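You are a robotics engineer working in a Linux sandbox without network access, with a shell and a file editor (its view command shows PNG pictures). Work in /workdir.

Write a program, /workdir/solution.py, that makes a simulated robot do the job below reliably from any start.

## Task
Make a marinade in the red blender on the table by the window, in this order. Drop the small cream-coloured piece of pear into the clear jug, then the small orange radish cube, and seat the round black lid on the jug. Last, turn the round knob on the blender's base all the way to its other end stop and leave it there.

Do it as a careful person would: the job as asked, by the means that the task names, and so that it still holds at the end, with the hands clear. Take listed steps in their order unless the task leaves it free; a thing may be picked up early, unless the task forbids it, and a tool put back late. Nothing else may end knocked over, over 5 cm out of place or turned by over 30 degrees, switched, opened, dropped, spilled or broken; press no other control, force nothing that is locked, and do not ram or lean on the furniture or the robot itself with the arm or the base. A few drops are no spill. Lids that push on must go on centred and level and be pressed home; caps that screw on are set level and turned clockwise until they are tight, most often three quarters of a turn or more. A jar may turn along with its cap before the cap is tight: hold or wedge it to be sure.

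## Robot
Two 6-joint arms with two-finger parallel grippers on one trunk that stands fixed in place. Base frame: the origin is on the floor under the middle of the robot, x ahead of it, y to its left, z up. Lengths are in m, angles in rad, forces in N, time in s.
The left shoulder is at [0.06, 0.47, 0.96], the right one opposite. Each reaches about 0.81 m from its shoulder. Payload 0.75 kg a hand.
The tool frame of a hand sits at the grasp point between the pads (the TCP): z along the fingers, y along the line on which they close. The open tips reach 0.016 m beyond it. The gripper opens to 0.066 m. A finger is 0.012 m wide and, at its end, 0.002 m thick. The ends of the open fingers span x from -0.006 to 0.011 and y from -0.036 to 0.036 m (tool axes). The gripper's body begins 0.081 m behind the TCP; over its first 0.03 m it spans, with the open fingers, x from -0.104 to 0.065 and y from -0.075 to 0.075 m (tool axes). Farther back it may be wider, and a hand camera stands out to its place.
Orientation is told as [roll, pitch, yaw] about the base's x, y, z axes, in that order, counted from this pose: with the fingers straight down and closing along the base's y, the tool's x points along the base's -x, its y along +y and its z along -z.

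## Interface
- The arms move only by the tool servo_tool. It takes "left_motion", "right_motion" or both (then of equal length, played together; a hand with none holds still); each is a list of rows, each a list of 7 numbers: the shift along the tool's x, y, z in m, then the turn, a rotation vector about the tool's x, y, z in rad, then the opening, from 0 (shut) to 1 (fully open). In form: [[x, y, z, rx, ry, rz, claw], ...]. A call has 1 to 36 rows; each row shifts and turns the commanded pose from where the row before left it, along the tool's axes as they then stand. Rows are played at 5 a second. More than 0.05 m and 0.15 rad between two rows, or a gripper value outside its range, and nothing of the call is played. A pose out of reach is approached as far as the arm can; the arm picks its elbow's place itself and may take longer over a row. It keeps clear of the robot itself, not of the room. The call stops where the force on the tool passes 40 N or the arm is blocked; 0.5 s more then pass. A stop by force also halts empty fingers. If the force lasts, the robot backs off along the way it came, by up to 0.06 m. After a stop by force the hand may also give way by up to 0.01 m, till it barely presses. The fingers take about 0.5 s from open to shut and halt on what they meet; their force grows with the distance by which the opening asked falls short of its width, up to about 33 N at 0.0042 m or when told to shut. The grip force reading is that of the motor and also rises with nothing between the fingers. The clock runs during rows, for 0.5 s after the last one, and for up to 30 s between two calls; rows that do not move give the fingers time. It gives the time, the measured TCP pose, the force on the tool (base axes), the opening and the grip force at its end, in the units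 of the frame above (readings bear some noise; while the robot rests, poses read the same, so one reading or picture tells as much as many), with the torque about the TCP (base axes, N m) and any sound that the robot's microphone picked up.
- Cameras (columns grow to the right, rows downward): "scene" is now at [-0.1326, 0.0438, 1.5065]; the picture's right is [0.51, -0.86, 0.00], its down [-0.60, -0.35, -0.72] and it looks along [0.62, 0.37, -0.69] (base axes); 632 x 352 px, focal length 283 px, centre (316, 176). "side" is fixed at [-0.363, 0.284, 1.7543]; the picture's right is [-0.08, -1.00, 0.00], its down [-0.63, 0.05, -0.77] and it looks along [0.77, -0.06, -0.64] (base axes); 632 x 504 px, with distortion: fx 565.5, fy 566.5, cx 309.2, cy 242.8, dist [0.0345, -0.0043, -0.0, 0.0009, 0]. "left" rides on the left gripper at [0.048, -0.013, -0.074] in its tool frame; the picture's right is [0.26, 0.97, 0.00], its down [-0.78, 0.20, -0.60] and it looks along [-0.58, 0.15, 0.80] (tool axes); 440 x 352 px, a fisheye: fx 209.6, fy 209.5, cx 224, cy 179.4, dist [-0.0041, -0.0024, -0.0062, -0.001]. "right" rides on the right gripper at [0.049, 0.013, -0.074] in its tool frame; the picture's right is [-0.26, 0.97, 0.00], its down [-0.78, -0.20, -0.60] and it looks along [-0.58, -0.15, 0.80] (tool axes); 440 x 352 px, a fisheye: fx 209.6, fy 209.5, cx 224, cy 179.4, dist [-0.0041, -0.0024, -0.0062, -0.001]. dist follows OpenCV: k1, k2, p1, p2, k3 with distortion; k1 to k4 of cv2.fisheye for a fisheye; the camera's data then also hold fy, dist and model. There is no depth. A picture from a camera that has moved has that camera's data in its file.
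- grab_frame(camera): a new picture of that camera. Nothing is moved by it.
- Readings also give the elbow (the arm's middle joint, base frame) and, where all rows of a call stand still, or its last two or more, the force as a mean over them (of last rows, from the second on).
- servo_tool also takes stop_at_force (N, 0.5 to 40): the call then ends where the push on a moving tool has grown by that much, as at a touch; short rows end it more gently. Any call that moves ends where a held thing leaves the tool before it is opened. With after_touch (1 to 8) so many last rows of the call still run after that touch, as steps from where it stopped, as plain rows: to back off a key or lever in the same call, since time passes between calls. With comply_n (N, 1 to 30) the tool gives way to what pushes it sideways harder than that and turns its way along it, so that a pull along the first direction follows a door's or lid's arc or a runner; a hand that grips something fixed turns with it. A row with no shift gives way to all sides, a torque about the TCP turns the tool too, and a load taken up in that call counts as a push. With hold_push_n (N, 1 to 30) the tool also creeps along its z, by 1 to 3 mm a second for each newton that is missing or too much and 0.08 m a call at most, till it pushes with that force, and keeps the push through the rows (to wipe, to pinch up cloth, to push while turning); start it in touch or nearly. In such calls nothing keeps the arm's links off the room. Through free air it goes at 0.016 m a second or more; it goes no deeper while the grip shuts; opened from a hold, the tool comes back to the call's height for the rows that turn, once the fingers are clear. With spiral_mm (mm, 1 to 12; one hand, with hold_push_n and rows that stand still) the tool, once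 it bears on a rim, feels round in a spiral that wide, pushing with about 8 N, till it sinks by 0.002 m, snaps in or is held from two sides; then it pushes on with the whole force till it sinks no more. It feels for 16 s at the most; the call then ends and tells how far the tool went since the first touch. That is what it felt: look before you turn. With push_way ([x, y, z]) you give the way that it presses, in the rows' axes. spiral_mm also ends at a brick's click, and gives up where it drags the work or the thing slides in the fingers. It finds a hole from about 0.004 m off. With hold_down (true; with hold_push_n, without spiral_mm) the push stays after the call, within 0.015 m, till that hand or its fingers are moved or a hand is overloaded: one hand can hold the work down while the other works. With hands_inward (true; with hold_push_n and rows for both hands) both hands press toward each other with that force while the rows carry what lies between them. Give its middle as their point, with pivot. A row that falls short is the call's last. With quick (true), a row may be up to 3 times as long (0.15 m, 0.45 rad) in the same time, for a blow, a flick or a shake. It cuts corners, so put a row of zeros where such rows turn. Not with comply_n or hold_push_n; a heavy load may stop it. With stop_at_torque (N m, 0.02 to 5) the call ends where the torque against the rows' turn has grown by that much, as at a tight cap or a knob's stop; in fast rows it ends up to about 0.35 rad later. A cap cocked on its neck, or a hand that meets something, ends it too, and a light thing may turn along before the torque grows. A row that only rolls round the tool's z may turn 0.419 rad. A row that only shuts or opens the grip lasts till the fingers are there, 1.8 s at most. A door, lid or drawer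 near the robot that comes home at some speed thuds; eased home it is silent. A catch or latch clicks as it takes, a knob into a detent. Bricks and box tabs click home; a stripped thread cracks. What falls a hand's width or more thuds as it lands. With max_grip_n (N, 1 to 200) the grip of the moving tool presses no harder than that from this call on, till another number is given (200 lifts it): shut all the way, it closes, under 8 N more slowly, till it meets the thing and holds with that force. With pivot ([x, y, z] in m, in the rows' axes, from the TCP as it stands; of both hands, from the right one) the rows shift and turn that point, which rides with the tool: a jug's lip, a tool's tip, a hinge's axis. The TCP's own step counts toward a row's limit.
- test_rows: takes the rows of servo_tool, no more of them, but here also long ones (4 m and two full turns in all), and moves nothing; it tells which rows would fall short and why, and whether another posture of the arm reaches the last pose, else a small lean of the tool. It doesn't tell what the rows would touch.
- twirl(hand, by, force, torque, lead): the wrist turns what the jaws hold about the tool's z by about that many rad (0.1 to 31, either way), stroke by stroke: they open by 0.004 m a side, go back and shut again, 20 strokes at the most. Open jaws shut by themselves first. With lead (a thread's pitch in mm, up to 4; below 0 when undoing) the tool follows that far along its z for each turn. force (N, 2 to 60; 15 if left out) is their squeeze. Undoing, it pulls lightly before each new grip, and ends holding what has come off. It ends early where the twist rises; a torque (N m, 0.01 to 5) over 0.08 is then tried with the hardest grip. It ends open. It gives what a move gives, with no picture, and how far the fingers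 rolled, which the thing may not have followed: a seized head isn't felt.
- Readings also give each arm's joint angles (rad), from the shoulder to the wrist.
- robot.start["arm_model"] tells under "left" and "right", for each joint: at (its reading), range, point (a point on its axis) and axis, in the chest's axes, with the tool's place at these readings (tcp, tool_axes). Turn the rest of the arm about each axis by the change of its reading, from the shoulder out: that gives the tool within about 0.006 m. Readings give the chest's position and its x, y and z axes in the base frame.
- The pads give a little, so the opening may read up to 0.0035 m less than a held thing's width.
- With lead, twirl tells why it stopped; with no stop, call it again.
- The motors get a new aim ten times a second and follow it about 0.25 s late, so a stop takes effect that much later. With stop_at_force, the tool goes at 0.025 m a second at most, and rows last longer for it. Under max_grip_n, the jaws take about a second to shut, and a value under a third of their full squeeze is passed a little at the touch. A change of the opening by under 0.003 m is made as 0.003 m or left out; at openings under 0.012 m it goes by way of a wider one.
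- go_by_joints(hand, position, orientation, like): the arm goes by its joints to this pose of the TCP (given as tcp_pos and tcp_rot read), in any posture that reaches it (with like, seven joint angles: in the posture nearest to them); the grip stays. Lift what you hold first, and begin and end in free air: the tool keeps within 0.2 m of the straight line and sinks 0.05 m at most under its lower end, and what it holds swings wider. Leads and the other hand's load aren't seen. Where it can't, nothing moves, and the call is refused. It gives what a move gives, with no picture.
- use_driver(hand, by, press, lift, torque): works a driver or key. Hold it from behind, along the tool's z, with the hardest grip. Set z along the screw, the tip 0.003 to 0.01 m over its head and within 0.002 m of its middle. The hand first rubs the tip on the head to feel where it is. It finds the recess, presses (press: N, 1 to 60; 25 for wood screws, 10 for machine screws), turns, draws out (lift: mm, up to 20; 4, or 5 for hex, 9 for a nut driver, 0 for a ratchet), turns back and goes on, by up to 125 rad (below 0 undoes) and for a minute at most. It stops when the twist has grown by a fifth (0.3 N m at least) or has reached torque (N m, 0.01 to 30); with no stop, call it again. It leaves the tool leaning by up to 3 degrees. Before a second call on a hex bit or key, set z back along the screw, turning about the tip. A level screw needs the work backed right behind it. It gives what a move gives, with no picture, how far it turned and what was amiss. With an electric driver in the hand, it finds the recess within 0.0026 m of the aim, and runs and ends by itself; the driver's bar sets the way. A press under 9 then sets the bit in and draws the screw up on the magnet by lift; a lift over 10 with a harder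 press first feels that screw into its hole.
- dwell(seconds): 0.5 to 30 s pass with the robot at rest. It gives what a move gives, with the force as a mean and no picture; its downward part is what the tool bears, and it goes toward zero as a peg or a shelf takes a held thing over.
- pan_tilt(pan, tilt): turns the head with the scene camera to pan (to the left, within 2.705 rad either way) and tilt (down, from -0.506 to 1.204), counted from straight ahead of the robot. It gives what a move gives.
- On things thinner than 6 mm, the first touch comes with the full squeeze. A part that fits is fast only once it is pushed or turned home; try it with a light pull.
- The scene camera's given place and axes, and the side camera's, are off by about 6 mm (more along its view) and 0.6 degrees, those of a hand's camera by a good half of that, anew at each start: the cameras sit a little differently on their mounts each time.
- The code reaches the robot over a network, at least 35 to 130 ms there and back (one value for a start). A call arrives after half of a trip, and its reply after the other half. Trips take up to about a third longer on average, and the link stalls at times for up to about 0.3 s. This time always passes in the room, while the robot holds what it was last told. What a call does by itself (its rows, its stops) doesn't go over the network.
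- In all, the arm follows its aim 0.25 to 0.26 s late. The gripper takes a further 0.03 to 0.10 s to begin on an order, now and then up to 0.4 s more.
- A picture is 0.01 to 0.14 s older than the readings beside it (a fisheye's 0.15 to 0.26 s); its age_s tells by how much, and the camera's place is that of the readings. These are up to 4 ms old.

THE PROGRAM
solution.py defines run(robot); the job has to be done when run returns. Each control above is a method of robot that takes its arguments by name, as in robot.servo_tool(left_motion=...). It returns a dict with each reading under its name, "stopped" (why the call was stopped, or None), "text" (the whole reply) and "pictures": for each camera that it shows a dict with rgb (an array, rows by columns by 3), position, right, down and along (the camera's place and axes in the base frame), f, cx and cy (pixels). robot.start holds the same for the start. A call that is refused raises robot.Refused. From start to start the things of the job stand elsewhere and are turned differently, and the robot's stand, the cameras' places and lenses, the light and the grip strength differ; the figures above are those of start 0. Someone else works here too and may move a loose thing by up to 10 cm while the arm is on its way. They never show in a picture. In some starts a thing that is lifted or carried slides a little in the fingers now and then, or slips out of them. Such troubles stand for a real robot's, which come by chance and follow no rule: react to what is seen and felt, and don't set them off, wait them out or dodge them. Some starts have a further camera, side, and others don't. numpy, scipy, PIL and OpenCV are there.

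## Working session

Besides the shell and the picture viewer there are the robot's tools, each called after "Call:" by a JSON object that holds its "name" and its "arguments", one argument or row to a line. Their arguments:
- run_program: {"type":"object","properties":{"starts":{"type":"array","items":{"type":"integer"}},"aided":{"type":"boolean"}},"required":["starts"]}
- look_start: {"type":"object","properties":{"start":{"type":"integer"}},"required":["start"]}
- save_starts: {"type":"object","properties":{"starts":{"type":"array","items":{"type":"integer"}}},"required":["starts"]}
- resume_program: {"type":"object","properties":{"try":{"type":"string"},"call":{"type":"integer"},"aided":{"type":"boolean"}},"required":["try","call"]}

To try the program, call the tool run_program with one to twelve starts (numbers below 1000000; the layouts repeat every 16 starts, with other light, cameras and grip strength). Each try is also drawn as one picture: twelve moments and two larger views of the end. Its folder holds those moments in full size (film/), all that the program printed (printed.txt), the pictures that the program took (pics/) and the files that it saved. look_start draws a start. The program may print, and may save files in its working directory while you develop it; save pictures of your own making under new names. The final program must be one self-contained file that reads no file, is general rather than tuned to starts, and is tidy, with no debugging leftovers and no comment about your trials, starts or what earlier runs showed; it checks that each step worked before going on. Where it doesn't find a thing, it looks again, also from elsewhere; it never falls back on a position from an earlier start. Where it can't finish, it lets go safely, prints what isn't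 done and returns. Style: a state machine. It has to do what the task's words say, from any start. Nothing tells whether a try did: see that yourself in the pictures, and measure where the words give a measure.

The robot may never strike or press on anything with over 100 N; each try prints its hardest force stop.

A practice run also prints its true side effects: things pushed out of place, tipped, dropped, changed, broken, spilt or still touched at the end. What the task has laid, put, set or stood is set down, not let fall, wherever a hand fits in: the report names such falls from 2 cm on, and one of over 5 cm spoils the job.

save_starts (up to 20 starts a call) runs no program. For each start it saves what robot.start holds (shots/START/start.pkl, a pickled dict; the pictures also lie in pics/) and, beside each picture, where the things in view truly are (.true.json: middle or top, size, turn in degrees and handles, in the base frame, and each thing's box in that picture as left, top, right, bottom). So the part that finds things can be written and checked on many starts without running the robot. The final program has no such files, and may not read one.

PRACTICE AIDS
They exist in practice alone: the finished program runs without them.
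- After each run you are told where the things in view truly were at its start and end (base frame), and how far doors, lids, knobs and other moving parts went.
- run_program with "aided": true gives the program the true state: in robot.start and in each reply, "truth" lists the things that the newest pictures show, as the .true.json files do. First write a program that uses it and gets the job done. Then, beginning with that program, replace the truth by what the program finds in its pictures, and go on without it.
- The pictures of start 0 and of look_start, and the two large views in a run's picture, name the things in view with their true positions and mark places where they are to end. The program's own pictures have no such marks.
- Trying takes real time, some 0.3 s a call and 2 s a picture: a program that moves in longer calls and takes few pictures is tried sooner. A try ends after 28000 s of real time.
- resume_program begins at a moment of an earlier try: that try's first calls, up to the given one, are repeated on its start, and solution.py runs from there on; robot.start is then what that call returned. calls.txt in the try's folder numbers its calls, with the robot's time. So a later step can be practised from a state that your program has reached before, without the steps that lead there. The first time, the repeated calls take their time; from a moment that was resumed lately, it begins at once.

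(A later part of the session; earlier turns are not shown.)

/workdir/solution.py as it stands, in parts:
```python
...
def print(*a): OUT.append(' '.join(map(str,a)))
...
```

View /workdir/pics/z.png

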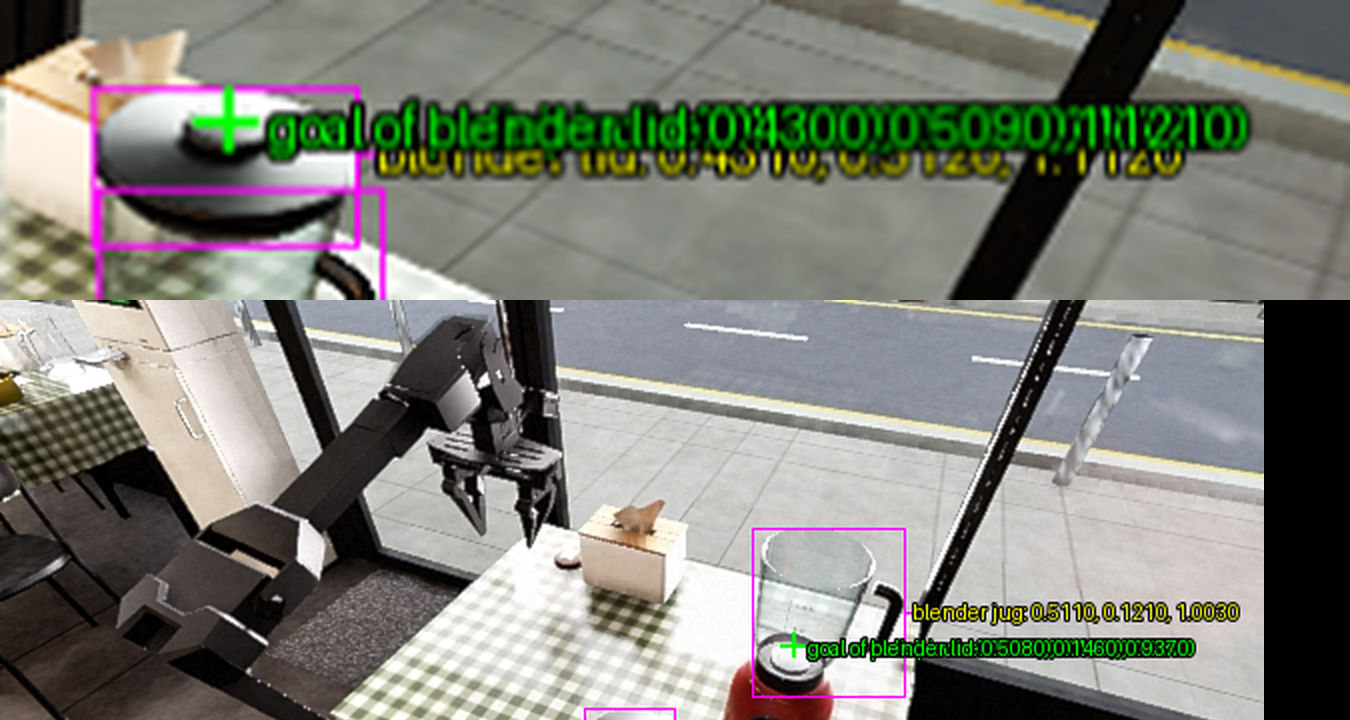

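```bash
cd /workdir && python3 build.py && (python3 -m pyflakes solution.py; python3 -m pycodestyle --max-line-length=120 solution.py) 2>&1 | head; awk 'length>120{print FILENAME":"FNR": "$0}' src/*.py | sed 's/^src\///'; python3 - <<'E'
import ast,re,collections
s=open('solution.py').read(); t=ast.parse(s)
words=collections.Counter(re.findall(r'\w+',s))
names=set()
for n in ast.walk(t):
    if isinstance(n,(ast.FunctionDef,ast.ClassDef)): names.add(n.name)
    if isinstance(n,ast.Name) and isinstance(n.ctx,ast.Store): names.add(n.id)
    if isinstance(n,ast.Attribute) and isinstance(n.ctx,ast.Store): names.add(n.attr)
    if isinstance(n,ast.arg): names.add(n.arg)
print('once:',[n for n in names if words[n]<2])
loads={n.attr for n in ast.walk(t) if isinstance(n,ast.Attribute) and isinstance(n.ctx,ast.Load)}|{n.id for n in ast.walk(t) if isinstance(n,ast.Name) and isinstance(n.ctx,ast.Load)}
print('never loaded:',names-loads)
L=s.splitlines()
for i,l in enumerate(L):
    if re.match(r'(def |class |# -{20})',l) and i>2 and not L[i-1].startswith('#') and not (L[i-1]==''==L[i-2] and L[i-3]!=''): print('blank',i+1,l[:50])
E
head -8 src/b_cloth.py; tail -4 src/a_base.py
```

```text
1883 lines
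python3.13: No module named pyflakes
python3.13: No module named pycodestyle
a_base.py:22: BASE_PROFILE = np.array([(0.08, 0.002), (0.0815, 0.006), (0.0845, 0.012), (0.0845, 0.025), (0.0835, 0.04), (0.082, 0.06),
b_cloth.py:104:             offset = -np.einsum("ijk,j->ik", steep, np.arange(half) - half / 2 + 0.5) / steep.sum(1) * CHECK / (2 * half)
c_things.py:42:     stripes = smooth(np.sign(np.round(np.cos(2 * np.pi * coords), 6)).sum(-1), 0.5 + view.pixel_size(hint) * steps / CHECK)
c_things.py:96:         mask = cv2.morphologyEx((red > 1.6 * np.maximum(green, blue) + 8).astype(np.uint8), cv2.MORPH_CLOSE, np.ones((5, 5)))
c_things.py:121:                     slopes = np.stack(np.broadcast_arrays((1, 0, 0), (0, 1, 0), np.cross(UP, points - blender.foot), 0), 1)
c_things.py:125:         value = fit_edges(lambda v: contours(v, False), (*foot[:2], 0, 0.001), (reach, reach, 1, 0.001), reaches, 0.12)[0]
c_things.py:128:         value, _, agree = fit_edges(lambda v: contours(v, True), value, (0.005, 0.005, 0.05, 0.001), (0.005, 0.003, 0.003), 0.12)
c_things.py:158:         points = self.disc + 0.022 * self.outward + across[..., None] * right + along[..., None] * np.cross(self.outward, right)
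c_things.py:211:     return at_height(value, TABLE_Z), agree * np.sqrt(view.shows(at_height(value, TABLE_Z + height) + radius * around).mean())
c_things.py:228:             for (radius, height), part, cue, way in ((LID_PROFILE[0], facing > 0.5, dark, 1), (LID_PROFILE[2], facing > 0.4, dark, -1),
d_kin.py:88:     """A path between two postures. The two rolls pause while the wrist is straight, as rows can't tell them apart there."""
e_arm.py:82:         self.sightings.append((self.reading, view.pos, view.rot, np.linalg.inv(np.linalg.cholesky(covariance + self.WOBBLE))))
f_room.py:28:     TRUNK = np.concatenate([posts(at_height(shoulder, 0.8), [(0.075, 0, 0.1), (0.055, 0, 0.2)]) for shoulder in SHOULDER.values()]
f_room.py:82:             aside = self.random.normal(0, spread, (400, 6)) * (0.5, 1, 1, 0, 0, 0) * self.random.uniform(0.2, 1.5, (400, 1))
f_room.py:124:                     total = cost + 0.05 * norm(first - arm.posture()) + self.strain(arm, np.array(path), opening, handled)
g_poses.py:10:             "behind": np.concatenate([posts(foot - 0.3 * front + 0.1 * k * side, [(0.125, 0, 0.22)]) for k in range(-3, 4)])}
g_poses.py:43:         yield 3 * distance + 0.5 * tilt - 0.3 * swing, [(target - distance * heading(yaw) + height * UP, aimed(yaw, tilt))], None
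g_poses.py:48:     for turned, tilt in itertools.product(np.radians(np.arange(0, 360, 15)), np.radians([*np.arange(-30, 50, 7.5), 55])):
g_poses.py:83:             np.radians([25, 35, 45, 55, 62]), np.radians([70, 48, 36]), np.radians([0, 20, -20, 45, -45]), np.radians([0, 25, -25])):
h_place.py:11:     """Where to look next for a thing: at fair leads, wherever the table hasn't been seen from above, then at faint leads."""
h_place.py:26:             leads = [lead for lead in self.leads if self.promise(lead) > (self.FAIR if len(self.unseen) else self.FAINT)]
h_place.py:93:         return points[self.in_reach(points) & (norm(points - self.blender.foot) > away) & (self.cloth.margin(points) > margin)]
h_place.py:161:                        for cost, poses, tag in looks_down(spot, (0.28, 0.22), [bearing(spot - SHOULDER[arm.side]) + roll])]
i_job.py:28:         self.held = self.level = None       # the held thing's foot in the tool frame; the tool's axes that keep it level
i_job.py:80:         return sorted((match for match in matches if match.score > Search.FAINT and self.in_reach(match.centre)), key=likeliest)
i_job.py:93:             matches = [match for view in views if kind in kinds for match in self.sightings(view, kind) if match.score > 0.6]
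i_job.py:228:         self.arm.load = np.array([(*(self.held + (0.058 * spoke + 0.012 * UP) @ self.level), 0.016) for spoke in circle(UP, 12)])
i_job.py:278:         self.aim = self.aim - (seen - foot) * (1, 1, 0) * (agree > 0.3) + 0.0035 * (failures > 1) * heading(2.4 * failures)
i_job.py:297:         """Looks whether the lid sits centred, level and home; one camera alone, or a second seating, has more leeway."""
i_job.py:300:         fits = [fit_raised_lid(views, seat + shift, 0.006) for shift in 0.011 * np.vstack([np.zeros(3), np.eye(3), -np.eye(3)])]
i_job.py:367:         self.set_down(lambda spot: 10 * abs(apart(spot, shoulder) - 0.48) + 20 * max(0, 0.22 - apart(spot, self.blender.foot)))
i_job.py:387:         on_jug = kind == "lid" and fit_raised_lid([self.overview()], self.blender.mouth + self.SEATED)[2] > self.LID_SHOWS
once: []
never loaded: {'_'}
blank 17 # ------------------------------------------------
blank 390 # ------------------------------------------------
blank 650 # ------------------------------------------------
class Cloth:
    """The grid of the tablecloth, to which pictures are registered."""

    REACH = 12

    def __init__(self, angle, origin, middle):
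        self.angle = angle
        self.axes = turn(angle * UP)[:, :2]
def smooth(image, sigma):
    return cv2.GaussianBlur(image.astype(np.float32), (0, 0), sigma)
```

```bash
cd /workdir && ls && cat build.py && wc -l src/*.py solution.py && awk 'length>120{print FILENAME":"FNR": "$0}' src/*.py; diff -r src src_draft3 | head -50
```

```text
an1.py
an2.py
an3.py
build.py
cam.py
cand.pkl
cloth.py
cloth0.py
dev.py
ed.py
exp
fake.py
mkdata.py
mont.py
moves.py
pics
runs
shots
show.py
show_truth.py
solution.py
src
src_draft1
src_draft2
src_draft3
start0
t_b.py
t_b2.py
t_b3.py
t_base.py
t_body.py
t_dbg.py
t_err.py
t_g.py
t_geo.py
t_geo2.py
t_h.py
t_i.py
t_j.py
t_k.py
t_l.py
t_lag.py
t_lay.py
t_m.py
t_map.py
t_map2.py
t_n.py
t_o.py
t_p.py
t_p2.py
t_p3.py
t_p4.py
t_p5.py
t_plan.py
t_prof.py
t_q.py
t_r.py
t_reg.py
t_reg2.py
t_reg3.py
t_s.py
t_syn.py
t_t.py
t_u.py
t_v.py
t_w.py
t_x.py
t_y.py
t_z.py
import glob,sys
s=''.join(open(f).read() for f in sorted(glob.glob('/workdir/src/*.py')))
for t in sys.argv[1:]: s+='\n\n'+open(t).read()
open('/workdir/solution.py','w').write(s); compile(s,'solution.py','exec'); print(len(s.splitlines()),'lines')
   173 src/a_base.py
   214 src/b_cloth.py
   262 src/c_things.py
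   149 src/d_kin.py
   197 src/e_arm.py
   134 src/f_room.py
    89 src/g_poses.py
   265 src/h_place.py
   400 src/i_job.py
  1883 solution.py
  3766 total
src/a_base.py:22: BASE_PROFILE = np.array([(0.08, 0.002), (0.0815, 0.006), (0.0845, 0.012), (0.0845, 0.025), (0.0835, 0.04), (0.082, 0.06),
src/b_cloth.py:104:             offset = -np.einsum("ijk,j->ik", steep, np.arange(half) - half / 2 + 0.5) / steep.sum(1) * CHECK / (2 * half)
src/c_things.py:42:     stripes = smooth(np.sign(np.round(np.cos(2 * np.pi * coords), 6)).sum(-1), 0.5 + view.pixel_size(hint) * steps / CHECK)
src/c_things.py:96:         mask = cv2.morphologyEx((red > 1.6 * np.maximum(green, blue) + 8).astype(np.uint8), cv2.MORPH_CLOSE, np.ones((5, 5)))
src/c_things.py:121:                     slopes = np.stack(np.broadcast_arrays((1, 0, 0), (0, 1, 0), np.cross(UP, points - blender.foot), 0), 1)
src/c_things.py:125:         value = fit_edges(lambda v: contours(v, False), (*foot[:2], 0, 0.001), (reach, reach, 1, 0.001), reaches, 0.12)[0]
src/c_things.py:128:         value, _, agree = fit_edges(lambda v: contours(v, True), value, (0.005, 0.005, 0.05, 0.001), (0.005, 0.003, 0.003), 0.12)
src/c_things.py:158:         points = self.disc + 0.022 * self.outward + across[..., None] * right + along[..., None] * np.cross(self.outward, right)
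src/c_things.py:211:     return at_height(value, TABLE_Z), agree * np.sqrt(view.shows(at_height(value, TABLE_Z + height) + radius * around).mean())
src/c_things.py:228:             for (radius, height), part, cue, way in ((LID_PROFILE[0], facing > 0.5, dark, 1), (LID_PROFILE[2], facing > 0.4, dark, -1),
src/d_kin.py:88:     """A path between two postures. The two rolls pause while the wrist is straight, as rows can't tell them apart there."""
src/e_arm.py:82:         self.sightings.append((self.reading, view.pos, view.rot, np.linalg.inv(np.linalg.cholesky(covariance + self.WOBBLE))))
src/f_room.py:28:     TRUNK = np.concatenate([posts(at_height(shoulder, 0.8), [(0.075, 0, 0.1), (0.055, 0, 0.2)]) for shoulder in SHOULDER.values()]
src/f_room.py:82:             aside = self.random.normal(0, spread, (400, 6)) * (0.5, 1, 1, 0, 0, 0) * self.random.uniform(0.2, 1.5, (400, 1))
src/f_room.py:124:                     total = cost + 0.05 * norm(first - arm.posture()) + self.strain(arm, np.array(path), opening, handled)
src/g_poses.py:10:             "behind": np.concatenate([posts(foot - 0.3 * front + 0.1 * k * side, [(0.125, 0, 0.22)]) for k in range(-3, 4)])}
src/g_poses.py:43:         yield 3 * distance + 0.5 * tilt - 0.3 * swing, [(target - distance * heading(yaw) + height * UP, aimed(yaw, tilt))], None
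src/g_poses.py:48:     for turned, tilt in itertools.product(np.radians(np.arange(0, 360, 15)), np.radians([*np.arange(-30, 50, 7.5), 55])):
src/g_poses.py:83:             np.radians([25, 35, 45, 55, 62]), np.radians([70, 48, 36]), np.radians([0, 20, -20, 45, -45]), np.radians([0, 25, -25])):
src/h_place.py:11:     """Where to look next for a thing: at fair leads, wherever the table hasn't been seen from above, then at faint leads."""
src/h_place.py:26:             leads = [lead for lead in self.leads if self.promise(lead) > (self.FAIR if len(self.unseen) else self.FAINT)]
src/h_place.py:93:         return points[self.in_reach(points) & (norm(points - self.blender.foot) > away) & (self.cloth.margin(points) > margin)]
src/h_place.py:161:                        for cost, poses, tag in looks_down(spot, (0.28, 0.22), [bearing(spot - SHOULDER[arm.side]) + roll])]
src/i_job.py:28:         self.held = self.level = None       # the held thing's foot in the tool frame; the tool's axes that keep it level
src/i_job.py:80:         return sorted((match for match in matches if match.score > Search.FAINT and self.in_reach(match.centre)), key=likeliest)
src/i_job.py:93:             matches = [match for view in views if kind in kinds for match in self.sightings(view, kind) if match.score > 0.6]
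src/i_job.py:228:         self.arm.load = np.array([(*(self.held + (0.058 * spoke + 0.012 * UP) @ self.level), 0.016) for spoke in circle(UP, 12)])
src/i_job.py:278:         self.aim = self.aim - (seen - foot) * (1, 1, 0) * (agree > 0.3) + 0.0035 * (failures > 1) * heading(2.4 * failures)
src/i_job.py:297:         """Looks whether the lid sits centred, level and home; one camera alone, or a second seating, has more leeway."""
src/i_job.py:300:         fits = [fit_raised_lid(views, seat + shift, 0.006) for shift in 0.011 * np.vstack([np.zeros(3), np.eye(3), -np.eye(3)])]
src/i_job.py:367:         self.set_down(lambda spot: 10 * abs(apart(spot, shoulder) - 0.48) + 20 * max(0, 0.22 - apart(spot, self.blender.foot)))
src/i_job.py:387:         on_jug = kind == "lid" and fit_raised_lid([self.overview()], self.blender.mouth + self.SEATED)[2] > self.LID_SHOWS
```

```bash
cd /workdir && cat -n src/a_base.py src/b_cloth.py | cut -c4-
```

```text
  1	"""Make a marinade: pear, then radish into the blender's jug, lid on, knob to its far stop.
  2	
  3	The checks of the tablecloth are the common ruler. Every picture is registered to them, which
  4	tells where the camera truly is, and through the hand cameras also where the hands truly are.
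  5	The job itself is the state machine in class Job at the end of the file.
  6	"""
  7	import copy
  8	import itertools
  9	from collections import Counter, namedtuple
 10	
 11	import cv2
 12	import numpy as np
 13	from scipy.optimize import least_squares
 14	from scipy.sparse.csgraph import dijkstra
 15	from scipy.spatial.transform import Rotation
 16	
 17	# ---------------------------------------------------------------------------------------------
 18	# What the things are like (m, rad). Profiles are (radius, height above the thing's foot).
 19	# ---------------------------------------------------------------------------------------------
 20	TABLE_Z = 0.75
 21	CHECK = 0.04697
 22	BASE_PROFILE = np.array([(0.08, 0.002), (0.0815, 0.006), (0.0845, 0.012), (0.0845, 0.025), (0.0835, 0.04), (0.082, 0.06),
 23	                         (0.0804, 0.08), (0.0789, 0.1), (0.0745, 0.115), (0.0675, 0.13), (0.058, 0.142)])
 24	JUG_PROFILE = np.array([(0.051, 0.18), (0.062, 0.215), (0.068, 0.355)])
 25	LID_PROFILE = np.array([(0.062, 0.0), (0.072, 0.012), (0.072, 0.024), (0.025, 0.039)])
 26	PIECE_SIZE = {"pear": np.array([0.03, 0.022, 0.018]), "radish": np.array([0.022, 0.022, 0.02])}
 27	UP = np.array([0.0, 0.0, 1.0])
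 28	KNOB_GRIP = 0.0245 * UP
 29	
 30	Match = namedtuple("Match", "score centre yaw")
 31	Plan = namedtuple("Plan", "cost arm path poses tag")
 32	
 33	
 34	def likeliest(match):
 35	    return -match.score
 36	
 37	
 38	# ---------------------------------------------------------------------------------------------
 39	# Small geometry
 40	# ---------------------------------------------------------------------------------------------
 41	def turn(vector):
 42	    return Rotation.from_rotvec(vector).as_matrix()
 43	
 44	
 45	def turn_of(matrix):
 46	    return Rotation.from_matrix(matrix).as_rotvec()
 47	
 48	
 49	def wrap(angle):
 50	    return (angle + np.pi) % (2 * np.pi) - np.pi
 51	
 52	
 53	def norm(v):
 54	    return np.linalg.norm(v, axis=-1)
 55	
 56	
 57	def unit(v):
 58	    return v / (norm(v)[..., None] + 1e-12)
 59	
 60	
 61	def heading(angle):
 62	    return np.stack([np.cos(angle), np.sin(angle), np.zeros_like(angle)], -1)
 63	
 64	
 65	def bearing(v):
 66	    return np.arctan2(v[..., 1], v[..., 0])
 67	
 68	
 69	def at_height(point, z):
 70	    return np.array([point[0], point[1], z])
 71	
 72	
 73	def apart(a, b):
 74	    return float(np.hypot(a[0] - b[0], a[1] - b[1]))
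 75	
 76	
 77	def circle(axis, count):
 78	    """Points on the unit circle round an axis, counter-clockwise as seen from its tip."""
 79	    first = unit(np.cross(axis, UP if abs(axis[2]) < 0.9 else (0.0, -1.0, 0.0)))
 80	    angles = np.arange(count)[:, None] * 2 * np.pi / count
 81	    return np.cos(angles) * first + np.sin(angles) * np.cross(axis, first)
 82	
 83	
 84	def rings(profile, count=72):
 85	    """Points on a solid of revolution that stands on the origin."""
 86	    around = heading(np.arange(count) * 2 * np.pi / count)
 87	    return np.concatenate([radius * around + height * UP for radius, height in profile])
 88	
 89	
 90	# ---------------------------------------------------------------------------------------------
 91	# Pictures
 92	# ---------------------------------------------------------------------------------------------
 93	class View:
 94	    """A picture with the place and lens of its camera."""
 95	
 96	    def __init__(self, picture):
 97	        self.rgb = np.asarray(picture["rgb"]).astype(np.float32)
 98	        self.pos = np.array(picture["position"], float)
 99	        axes = np.array([picture["right"], picture["down"], picture["along"]], float).T
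100	        self.rot = Rotation.from_matrix(axes).as_matrix()
101	        self.focal = np.array([picture["f"], picture.get("fy", picture["f"])], float)
102	        self.centre = np.array([picture["cx"], picture["cy"]], float) - 0.5
103	        self.fisheye = picture.get("model") == "fisheye"
104	        self.dist = np.array(picture.get("dist", np.zeros(4)), float)
105	        self.open = np.zeros(self.rgb.shape[:2], np.float32)
106	        self.open[2:-2, 2:-2] = 1
107	        if self.fisheye:
108	            rows, columns = np.indices(self.open.shape)
109	            self.open *= np.hypot(columns - self.centre[0], rows - self.centre[1]) < 1.02 * self.focal[0]
110	        self.registered = False
111	
112	    def placed(self, pos, rot):
113	        other = copy.copy(self)
114	        other.pos, other.rot, other.open = pos, rot, self.open.copy()
115	        return other
116	
117	    def _stretch(self, square):
118	        k = self.dist
119	        if self.fisheye:
120	            return 1 + square * (k[0] + square * (k[1] + square * (k[2] + square * k[3])))
121	        return 1 + square * (k[0] + square * k[1])
122	
123	    def project(self, points):
124	        local = (np.asarray(points, float) - self.pos) @ self.rot
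125	        side = norm(local[..., :2]) + 1e-12
126	        angle = np.minimum(np.arctan2(side, local[..., 2]), 1.5 if self.fisheye else 1.1)
127	        radius = angle if self.fisheye else np.tan(angle)
128	        return local[..., :2] * (radius * self._stretch(radius ** 2) / side)[..., None] * self.focal + self.centre
129	
130	    def rays(self, pixels):
131	        flat = (np.asarray(pixels, float) - self.centre) / self.focal
132	        seen = norm(flat) + 1e-12
133	        radius = seen
134	        for _ in range(10):
135	            radius = seen / self._stretch(np.minimum(radius, 1.5) ** 2)
136	        angle = radius if self.fisheye else np.arctan(radius)
137	        local = np.concatenate([flat * (np.sin(angle) / seen)[..., None], np.cos(angle)[..., None]], -1)
138	        return local @ self.rot.T
139	
140	    def on_level(self, pixels, z):
141	        rays = self.rays(pixels)
142	        return self.pos + rays * ((z - self.pos[2]) / np.minimum(rays[..., 2], -1e-3))[..., None]
143	
144	    def pixel_size(self, points):
145	        return norm(np.asarray(points) - self.pos) / self.focal[0]
146	
147	    def shows(self, points):
148	        return sample(self.open, self.project(points).reshape(1, -1, 2))[0] > 0.99
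149	
150	    def hide(self, points, grow=0):
151	        """Leaves what lies within the outline of these points out of all measurements."""
152	        hull = cv2.convexHull(np.round(self.project(points)).astype(np.int32))
153	        cv2.fillConvexPoly(self.open, hull, 0)
154	        if grow:
155	            cv2.polylines(self.open, [hull], True, 0, 2 * grow)
156	
157	    def hide_balls(self, centres, radii):
158	        """Leaves what these balls cover out of all measurements."""
159	        for centre, radius in zip(centres, radii):
160	            ahead = unit(centre - self.pos)
161	            if ahead @ self.rot[:, 2] > 0.3 and norm(centre - self.pos) > 1.5 * radius:
162	                self.hide(centre + radius * circle(ahead, 12))
163	
164	
165	def sample(image, pixels):
166	    pixels = pixels.astype(np.float32)
167	    return cv2.remap(image, pixels[..., 0], pixels[..., 1], cv2.INTER_LINEAR)
168	
169	
170	def smooth(image, sigma):
171	    return cv2.GaussianBlur(image.astype(np.float32), (0, 0), sigma)
172	
173	
174	class Cloth:
175	    """The grid of the tablecloth, to which pictures are registered."""
176	
177	    REACH = 12
178	
179	    def __init__(self, angle, origin, middle):
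180	        self.angle = angle
181	        self.axes = turn(angle * UP)[:, :2]
182	        self.origin = at_height(origin, TABLE_Z)
183	        self.middle = at_height(middle, TABLE_Z)
184	        self.seen = np.zeros((0, 2))
185	
186	    @classmethod
187	    def find(cls, view, middle):
188	        """The cloth around this place; the view's place over the floor plan fixes the frame."""
189	        angles = np.radians(np.arange(-45, 45, 5))
190	        counts = [cls(a, middle, middle).phases(view)[2].sum() for a in angles]
191	        angle = np.angle(np.sum(np.square(counts) * np.exp(4j * angles))) / 4
192	        fit = cls(angle, middle, middle).register(view, np.diag([0.02, 0.02, 0.06, 0.05, 0.05, 0.015]) ** 2)
193	        if fit is None:
194	            return None
195	        placed = fit[0]
196	        slip = turn_of(placed.rot @ view.rot.T)[2]
197	        origin = view.pos + turn(-slip * UP) @ (at_height(middle, TABLE_Z) - placed.pos)
198	        return cls(angle - slip, origin, middle)
199	
200	    def grid(self, around, reach, steps):
201	        """Points on the cloth, so many to a check, and their cloth coordinates in checks."""
202	        first = np.round((at_height(around, TABLE_Z) - self.origin) @ self.axes / CHECK)
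203	        line = np.arange(-reach * steps, reach * steps + 1) / steps
204	        coords = first + np.stack(np.meshgrid(line, line, indexing="ij"), -1)
205	        return self.origin + coords * CHECK @ self.axes.T, coords
206	
207	    def flattened(self, view, steps):
208	        """The cloth as seen from above: points, coordinates, brightness, where it shows, and a pixel's size."""
209	        red, green, blue = np.moveaxis(view.rgb, -1, 0)
210	        plain = cv2.erode(view.open * (green > 20) * (red < 1.35 * green + 10), np.ones((3, 3)))
211	        points, coords = self.grid(self.middle, self.REACH, steps)
212	        pixels = view.project(points)
213	        footprint = norm(points - view.pos) * view.pixel_size(points) / (view.pos[2] - TABLE_Z)
214	        known = (sample(plain, pixels) > 0.99) & (footprint < CHECK / 4)
215	        return points, coords, sample(smooth((red + blue) / 2, 0.8), pixels), known, footprint
216	
217	    def phases(self, view):
218	        """How far the stripes lie off their place, wherever both sets of them show clearly."""
219	        def box(a):
220	            return cv2.blur(a.astype(np.float32), (9, 9))
221	
222	        points, coords, gray, known, footprint = self.flattened(view, 9)
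223	        cover = box(known)
224	        detail = (gray - box(gray * known) / (cover + 1e-6)) * known
225	        waves = np.stack([box(detail * np.cos(2 * np.pi * c)) - 1j * box(detail * np.sin(2 * np.pi * c))
226	                          for c in np.moveaxis(coords, -1, 0)], -1)
227	        share = np.abs(waves) / (np.sqrt(np.abs(box(detail ** 2))) + 1.5)[..., None]
228	        clear = (cover > 0.97) & (share.min(-1) > 0.27) & (norm(share) > 0.52)
229	        return points[::3, ::3], np.angle(waves[::3, ::3]), clear[::3, ::3], footprint[::3, ::3]
230	
231	    def extend(self, view):
232	        """Takes note of where a registered view shows the table's top."""
233	        points, phase, clear, _ = self.phases(view)
234	        top = cv2.erode((clear & (np.abs(phase).max(-1) < 0.6)).astype(np.uint8), np.ones((2, 2))) > 0
235	        self.seen = np.unique(np.vstack([self.seen, np.round((points[top] - self.origin) @ self.axes, 3)]), axis=0)
236	
237	    def margin(self, points):
238	        """How far these points lie within the edges of the table, as far as it has been seen."""
239	        low, high = np.percentile(self.seen, [0.5, 99.5], axis=0)
240	        coords = (points - self.origin) @ self.axes
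241	        return np.minimum(coords - low, high - coords).min(-1)
242	
243	    def slopes(self, view, points):
244	        """How the stripes seem to move at these points as the camera turns and shifts."""
245	        reach = points - view.pos
246	        shift = self.axes.T - (reach @ self.axes / reach[..., 2:])[..., None] * UP
247	        return np.concatenate([np.cross(reach[..., None, :], shift), shift], -1)
248	
249	    def stripe_spacing(self, view):
250	        """Differences between neighbours, which give the turn with no doubt about whole checks."""
251	        points, phase, clear, footprint = self.phases(view)
252	        slope = self.slopes(view, points)
253	        parts = [((slope[a] - slope[b])[clear[a] & clear[b]].reshape(-1, 6),
254	                  wrap(phase[a] - phase[b])[clear[a] & clear[b]].ravel() * CHECK / (2 * np.pi),
255	                  np.hypot(0.0007, 0.4 * footprint[a][clear[a] & clear[b]]).repeat(2))
256	                 for a, b in ((np.s_[2:], np.s_[:-2]), (np.s_[:, 2:], np.s_[:, :-2]))]
257	        return [np.concatenate(part) for part in zip(*parts)] + [np.zeros(6)]
258	
259	    def stripe_places(self, view):
260	        points, phase, clear, footprint = self.phases(view)
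261	        noise = np.hypot(0.0007, 0.4 * footprint[clear])
262	        common = np.angle((np.exp(1j * phase[clear]) / noise[:, None]).sum(0))
263	        offset = (wrap(phase[clear] - common) + common) * CHECK / (2 * np.pi)
264	        return (self.slopes(view, points[clear]).reshape(-1, 6), offset.ravel(), noise.repeat(2),
265	                np.append(np.zeros(3), self.axes @ common * CHECK / (2 * np.pi)))
266	
267	    def stripe_edges(self, view):
268	        """Where the edge of a stripe lies within each half check."""
269	        half, strip = 10, 5
270	        points, _, gray, known, footprint = self.flattened(view, 2 * half)
271	        parts = []
272	        for axis in (0, 1):
273	            spots, level, shown, size = (np.swapaxes(a, 0, axis) for a in (points, gray, known, footprint))
274	            shape = (len(level) // half, half, len(level) // strip, strip)
275	            fall = -np.diff(level[:, :-1], axis=0).reshape(shape).mean(-1) * (-1) ** np.arange(shape[0])[:, None, None]
276	            steep = np.maximum(fall, 1e-3) ** 3
277	            offset = -np.einsum("ijk,j->ik", steep, np.arange(half) - half / 2 + 0.5) / steep.sum(1) * CHECK / (2 * half)
278	            drop = fall.sum(1)
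279	            good = shown[:-1, :-1].reshape(shape).all((1, 3)) & (drop > 6) & (drop > 0.6 * np.abs(fall).sum(1))
280	            good &= cv2.blur(good.astype(np.float32), (5, 3)) > 0.5
281	            middles = np.s_[half // 2::half, strip // 2::strip]
282	            parts.append((self.slopes(view, spots[middles][good])[:, axis], offset[good],
283	                          np.hypot(0.0005, 0.3 * size[middles][good]) * np.hypot(1, 15 / drop[good])))
284	        return [np.concatenate(part) for part in zip(*parts)] + [np.zeros(6)]
285	
286	    def register(self, view, covariance):
287	        """The view as the cloth places it, and the covariance of its turn and shift; or None."""
288	        prior = np.linalg.inv(covariance)
289	        change, placed = np.zeros(6), view
290	        rough = [self.stripe_spacing] * 3 if covariance[:3, :3].trace() > 0.04 ** 2 else []
291	        for measure in rough + [self.stripe_places] * 2 + [self.stripe_edges] * 4:
292	            slope, offset, noise, step = measure(placed)
293	            if len(offset) < 40:
294	                if rough or measure == self.stripe_edges:
295	                    return None
296	                continue
297	            for _ in range(6):
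298	                misfit = np.abs(offset - slope @ step) / noise
299	                weight = (1 + (misfit / max(1.5, 2.5 * np.median(misfit))) ** 2) ** -2 / noise ** 2 / 9
300	                firmness = (slope.T * weight) @ slope + prior
301	                step = np.linalg.solve(firmness, (slope.T * weight) @ offset - prior @ change)
302	            placed = placed.placed(placed.pos + step[3:], turn(step[:3]) @ placed.rot)
303	            change = np.concatenate([turn_of(placed.rot @ view.rot.T), placed.pos - view.pos])
304	        if np.median(misfit) > 1.5 or change @ prior @ change > 25:
305	            return None
306	        placed.registered = True
307	        return placed, np.linalg.inv(firmness)
308	
309	
310	# ---------------------------------------------------------------------------------------------
311	# Fitting known shapes to edges
312	# ---------------------------------------------------------------------------------------------
313	def outline(view, points, count):
314	    """Evenly spread points on the silhouette of a convex solid, and its outward normals."""
315	    ahead = unit(points.mean(0) - view.pos)
316	    right = unit(np.cross(view.rot[:, 1], ahead))
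317	    reach = points - view.pos
318	    flat = np.stack([reach @ right, reach @ np.cross(ahead, right)], -1) / np.maximum(reach @ ahead, 1e-3)[:, None]
319	    order = cv2.convexHull(flat.astype(np.float32), returnPoints=False)[:, 0]
320	    order = np.append(order, order[0])
321	    length = np.concatenate([[0], np.cumsum(norm(np.diff(view.project(points[order]), axis=0)))])
322	    marks = np.linspace(0, length[-1], count, endpoint=False)
323	    chosen = np.stack([np.interp(marks, length, points[order, k]) for k in range(3)], -1)
324	    pixels = view.project(chosen)
325	    along = unit(np.roll(pixels, -1, 0) - np.roll(pixels, 1, 0))
326	    normals = np.stack([along[:, 1], -along[:, 0]], -1)
327	    return chosen, normals * np.sign(np.sum(normals * (pixels - pixels.mean(0))))
328	
329	
330	def edges(view, image, points, normals, reach):
331	    """Where along each normal, within reach (pixels), the image falls most steeply, and how.
332	
333	    In an image of several channels, any change counts as a fall.
334	    """
335	    line = np.arange(-np.ceil(reach) - 1.5, np.ceil(reach) + 1.6, 0.5)
336	    pixels = view.project(points)[:, None] + line[:, None] * normals[:, None]
337	    values = sample(image, pixels)
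338	    fall = values[:, :-4] - values[:, 4:]
339	    fall = norm(fall) if fall.ndim == 3 else fall
340	    line = line[2:-2]
341	    best = 1 + np.argmax((fall * np.exp(-0.3 * (line / reach) ** 2))[:, 1:-1], axis=1)
342	    before, peak, after = (fall[np.arange(len(best)), best + k] for k in (-1, 0, 1))
343	    offset = line[best] + 0.25 * np.clip((before - after) / np.minimum(before - 2 * peak + after, -1e-6), -2, 2)
344	    seen = (sample(view.open, pixels).min(1) > 0.99) & (peak >= np.maximum(before, after))
345	    return offset, peak * seen, sample(view.open, pixels)[:, len(line) // 2 + 2] > 0.99
346	
347	
348	def fit_edges(contours, guess, spread, reaches, contrast):
349	    """Fits a shape's parameters to edges.
350	
351	    contours(parameters) lists (view, image, points, normals, slopes), where slopes tells how the
352	    points move with the parameters. reaches (m) narrows the search from round to round.
353	    Gives the parameters, their covariance and the share of the visible outline that agrees.
354	    """
355	    value = np.array(guess, float)
356	    prior = np.diag(1 / np.square(spread))
357	    for reach in reaches:
358	        rows, offsets, weights, windows, visible = [], [], [], [], 0
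359	        for view, image, points, normals, slopes in contours(value):
360	            if len(points) == 0:
361	                continue
362	            window = max(1.5, reach / np.median(view.pixel_size(points)))
363	            offset, strength, shown = edges(view, image, points, normals, window)
364	            moved = view.project(points[:, None] + 1e-5 * slopes) - view.project(points)[:, None]
365	            rows.append(np.einsum("nki,ni->nk", moved, normals) / 1e-5)
366	            offsets.append(offset)
367	            weights.append(np.clip(2 * strength / contrast - 1, 0, 1))
368	            windows.append(np.full(len(points), max(0.6, window / 4)))
369	            visible += shown.sum()
370	        if visible < 8:
371	            return value, np.linalg.inv(prior), 0.0
372	        rows, offsets, weights, windows = map(np.concatenate, (rows, offsets, weights, windows))
373	        step = np.zeros(len(value))
374	        for slack in (4, 2, 1, 1, 1):
375	            misfit = (offsets - rows @ step) / windows
376	            weight = weights * (1 + (misfit / slack) ** 2) ** -2 / windows ** 2 / 2
377	            firmness = (rows.T * weight) @ rows + prior
378	            step = np.linalg.solve(firmness, (rows.T * weight) @ offsets - prior @ (value - guess))
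379	        value += step
380	    return value, np.linalg.inv(firmness), float(np.sum(weights * (np.abs(misfit) < 2)) / visible)
381	
382	
383	def redness(view):
384	    red, green, blue = np.moveaxis(smooth(view.rgb, 0.6), -1, 0)
385	    return (red - np.maximum(green, blue)) / 100
386	
387	
```

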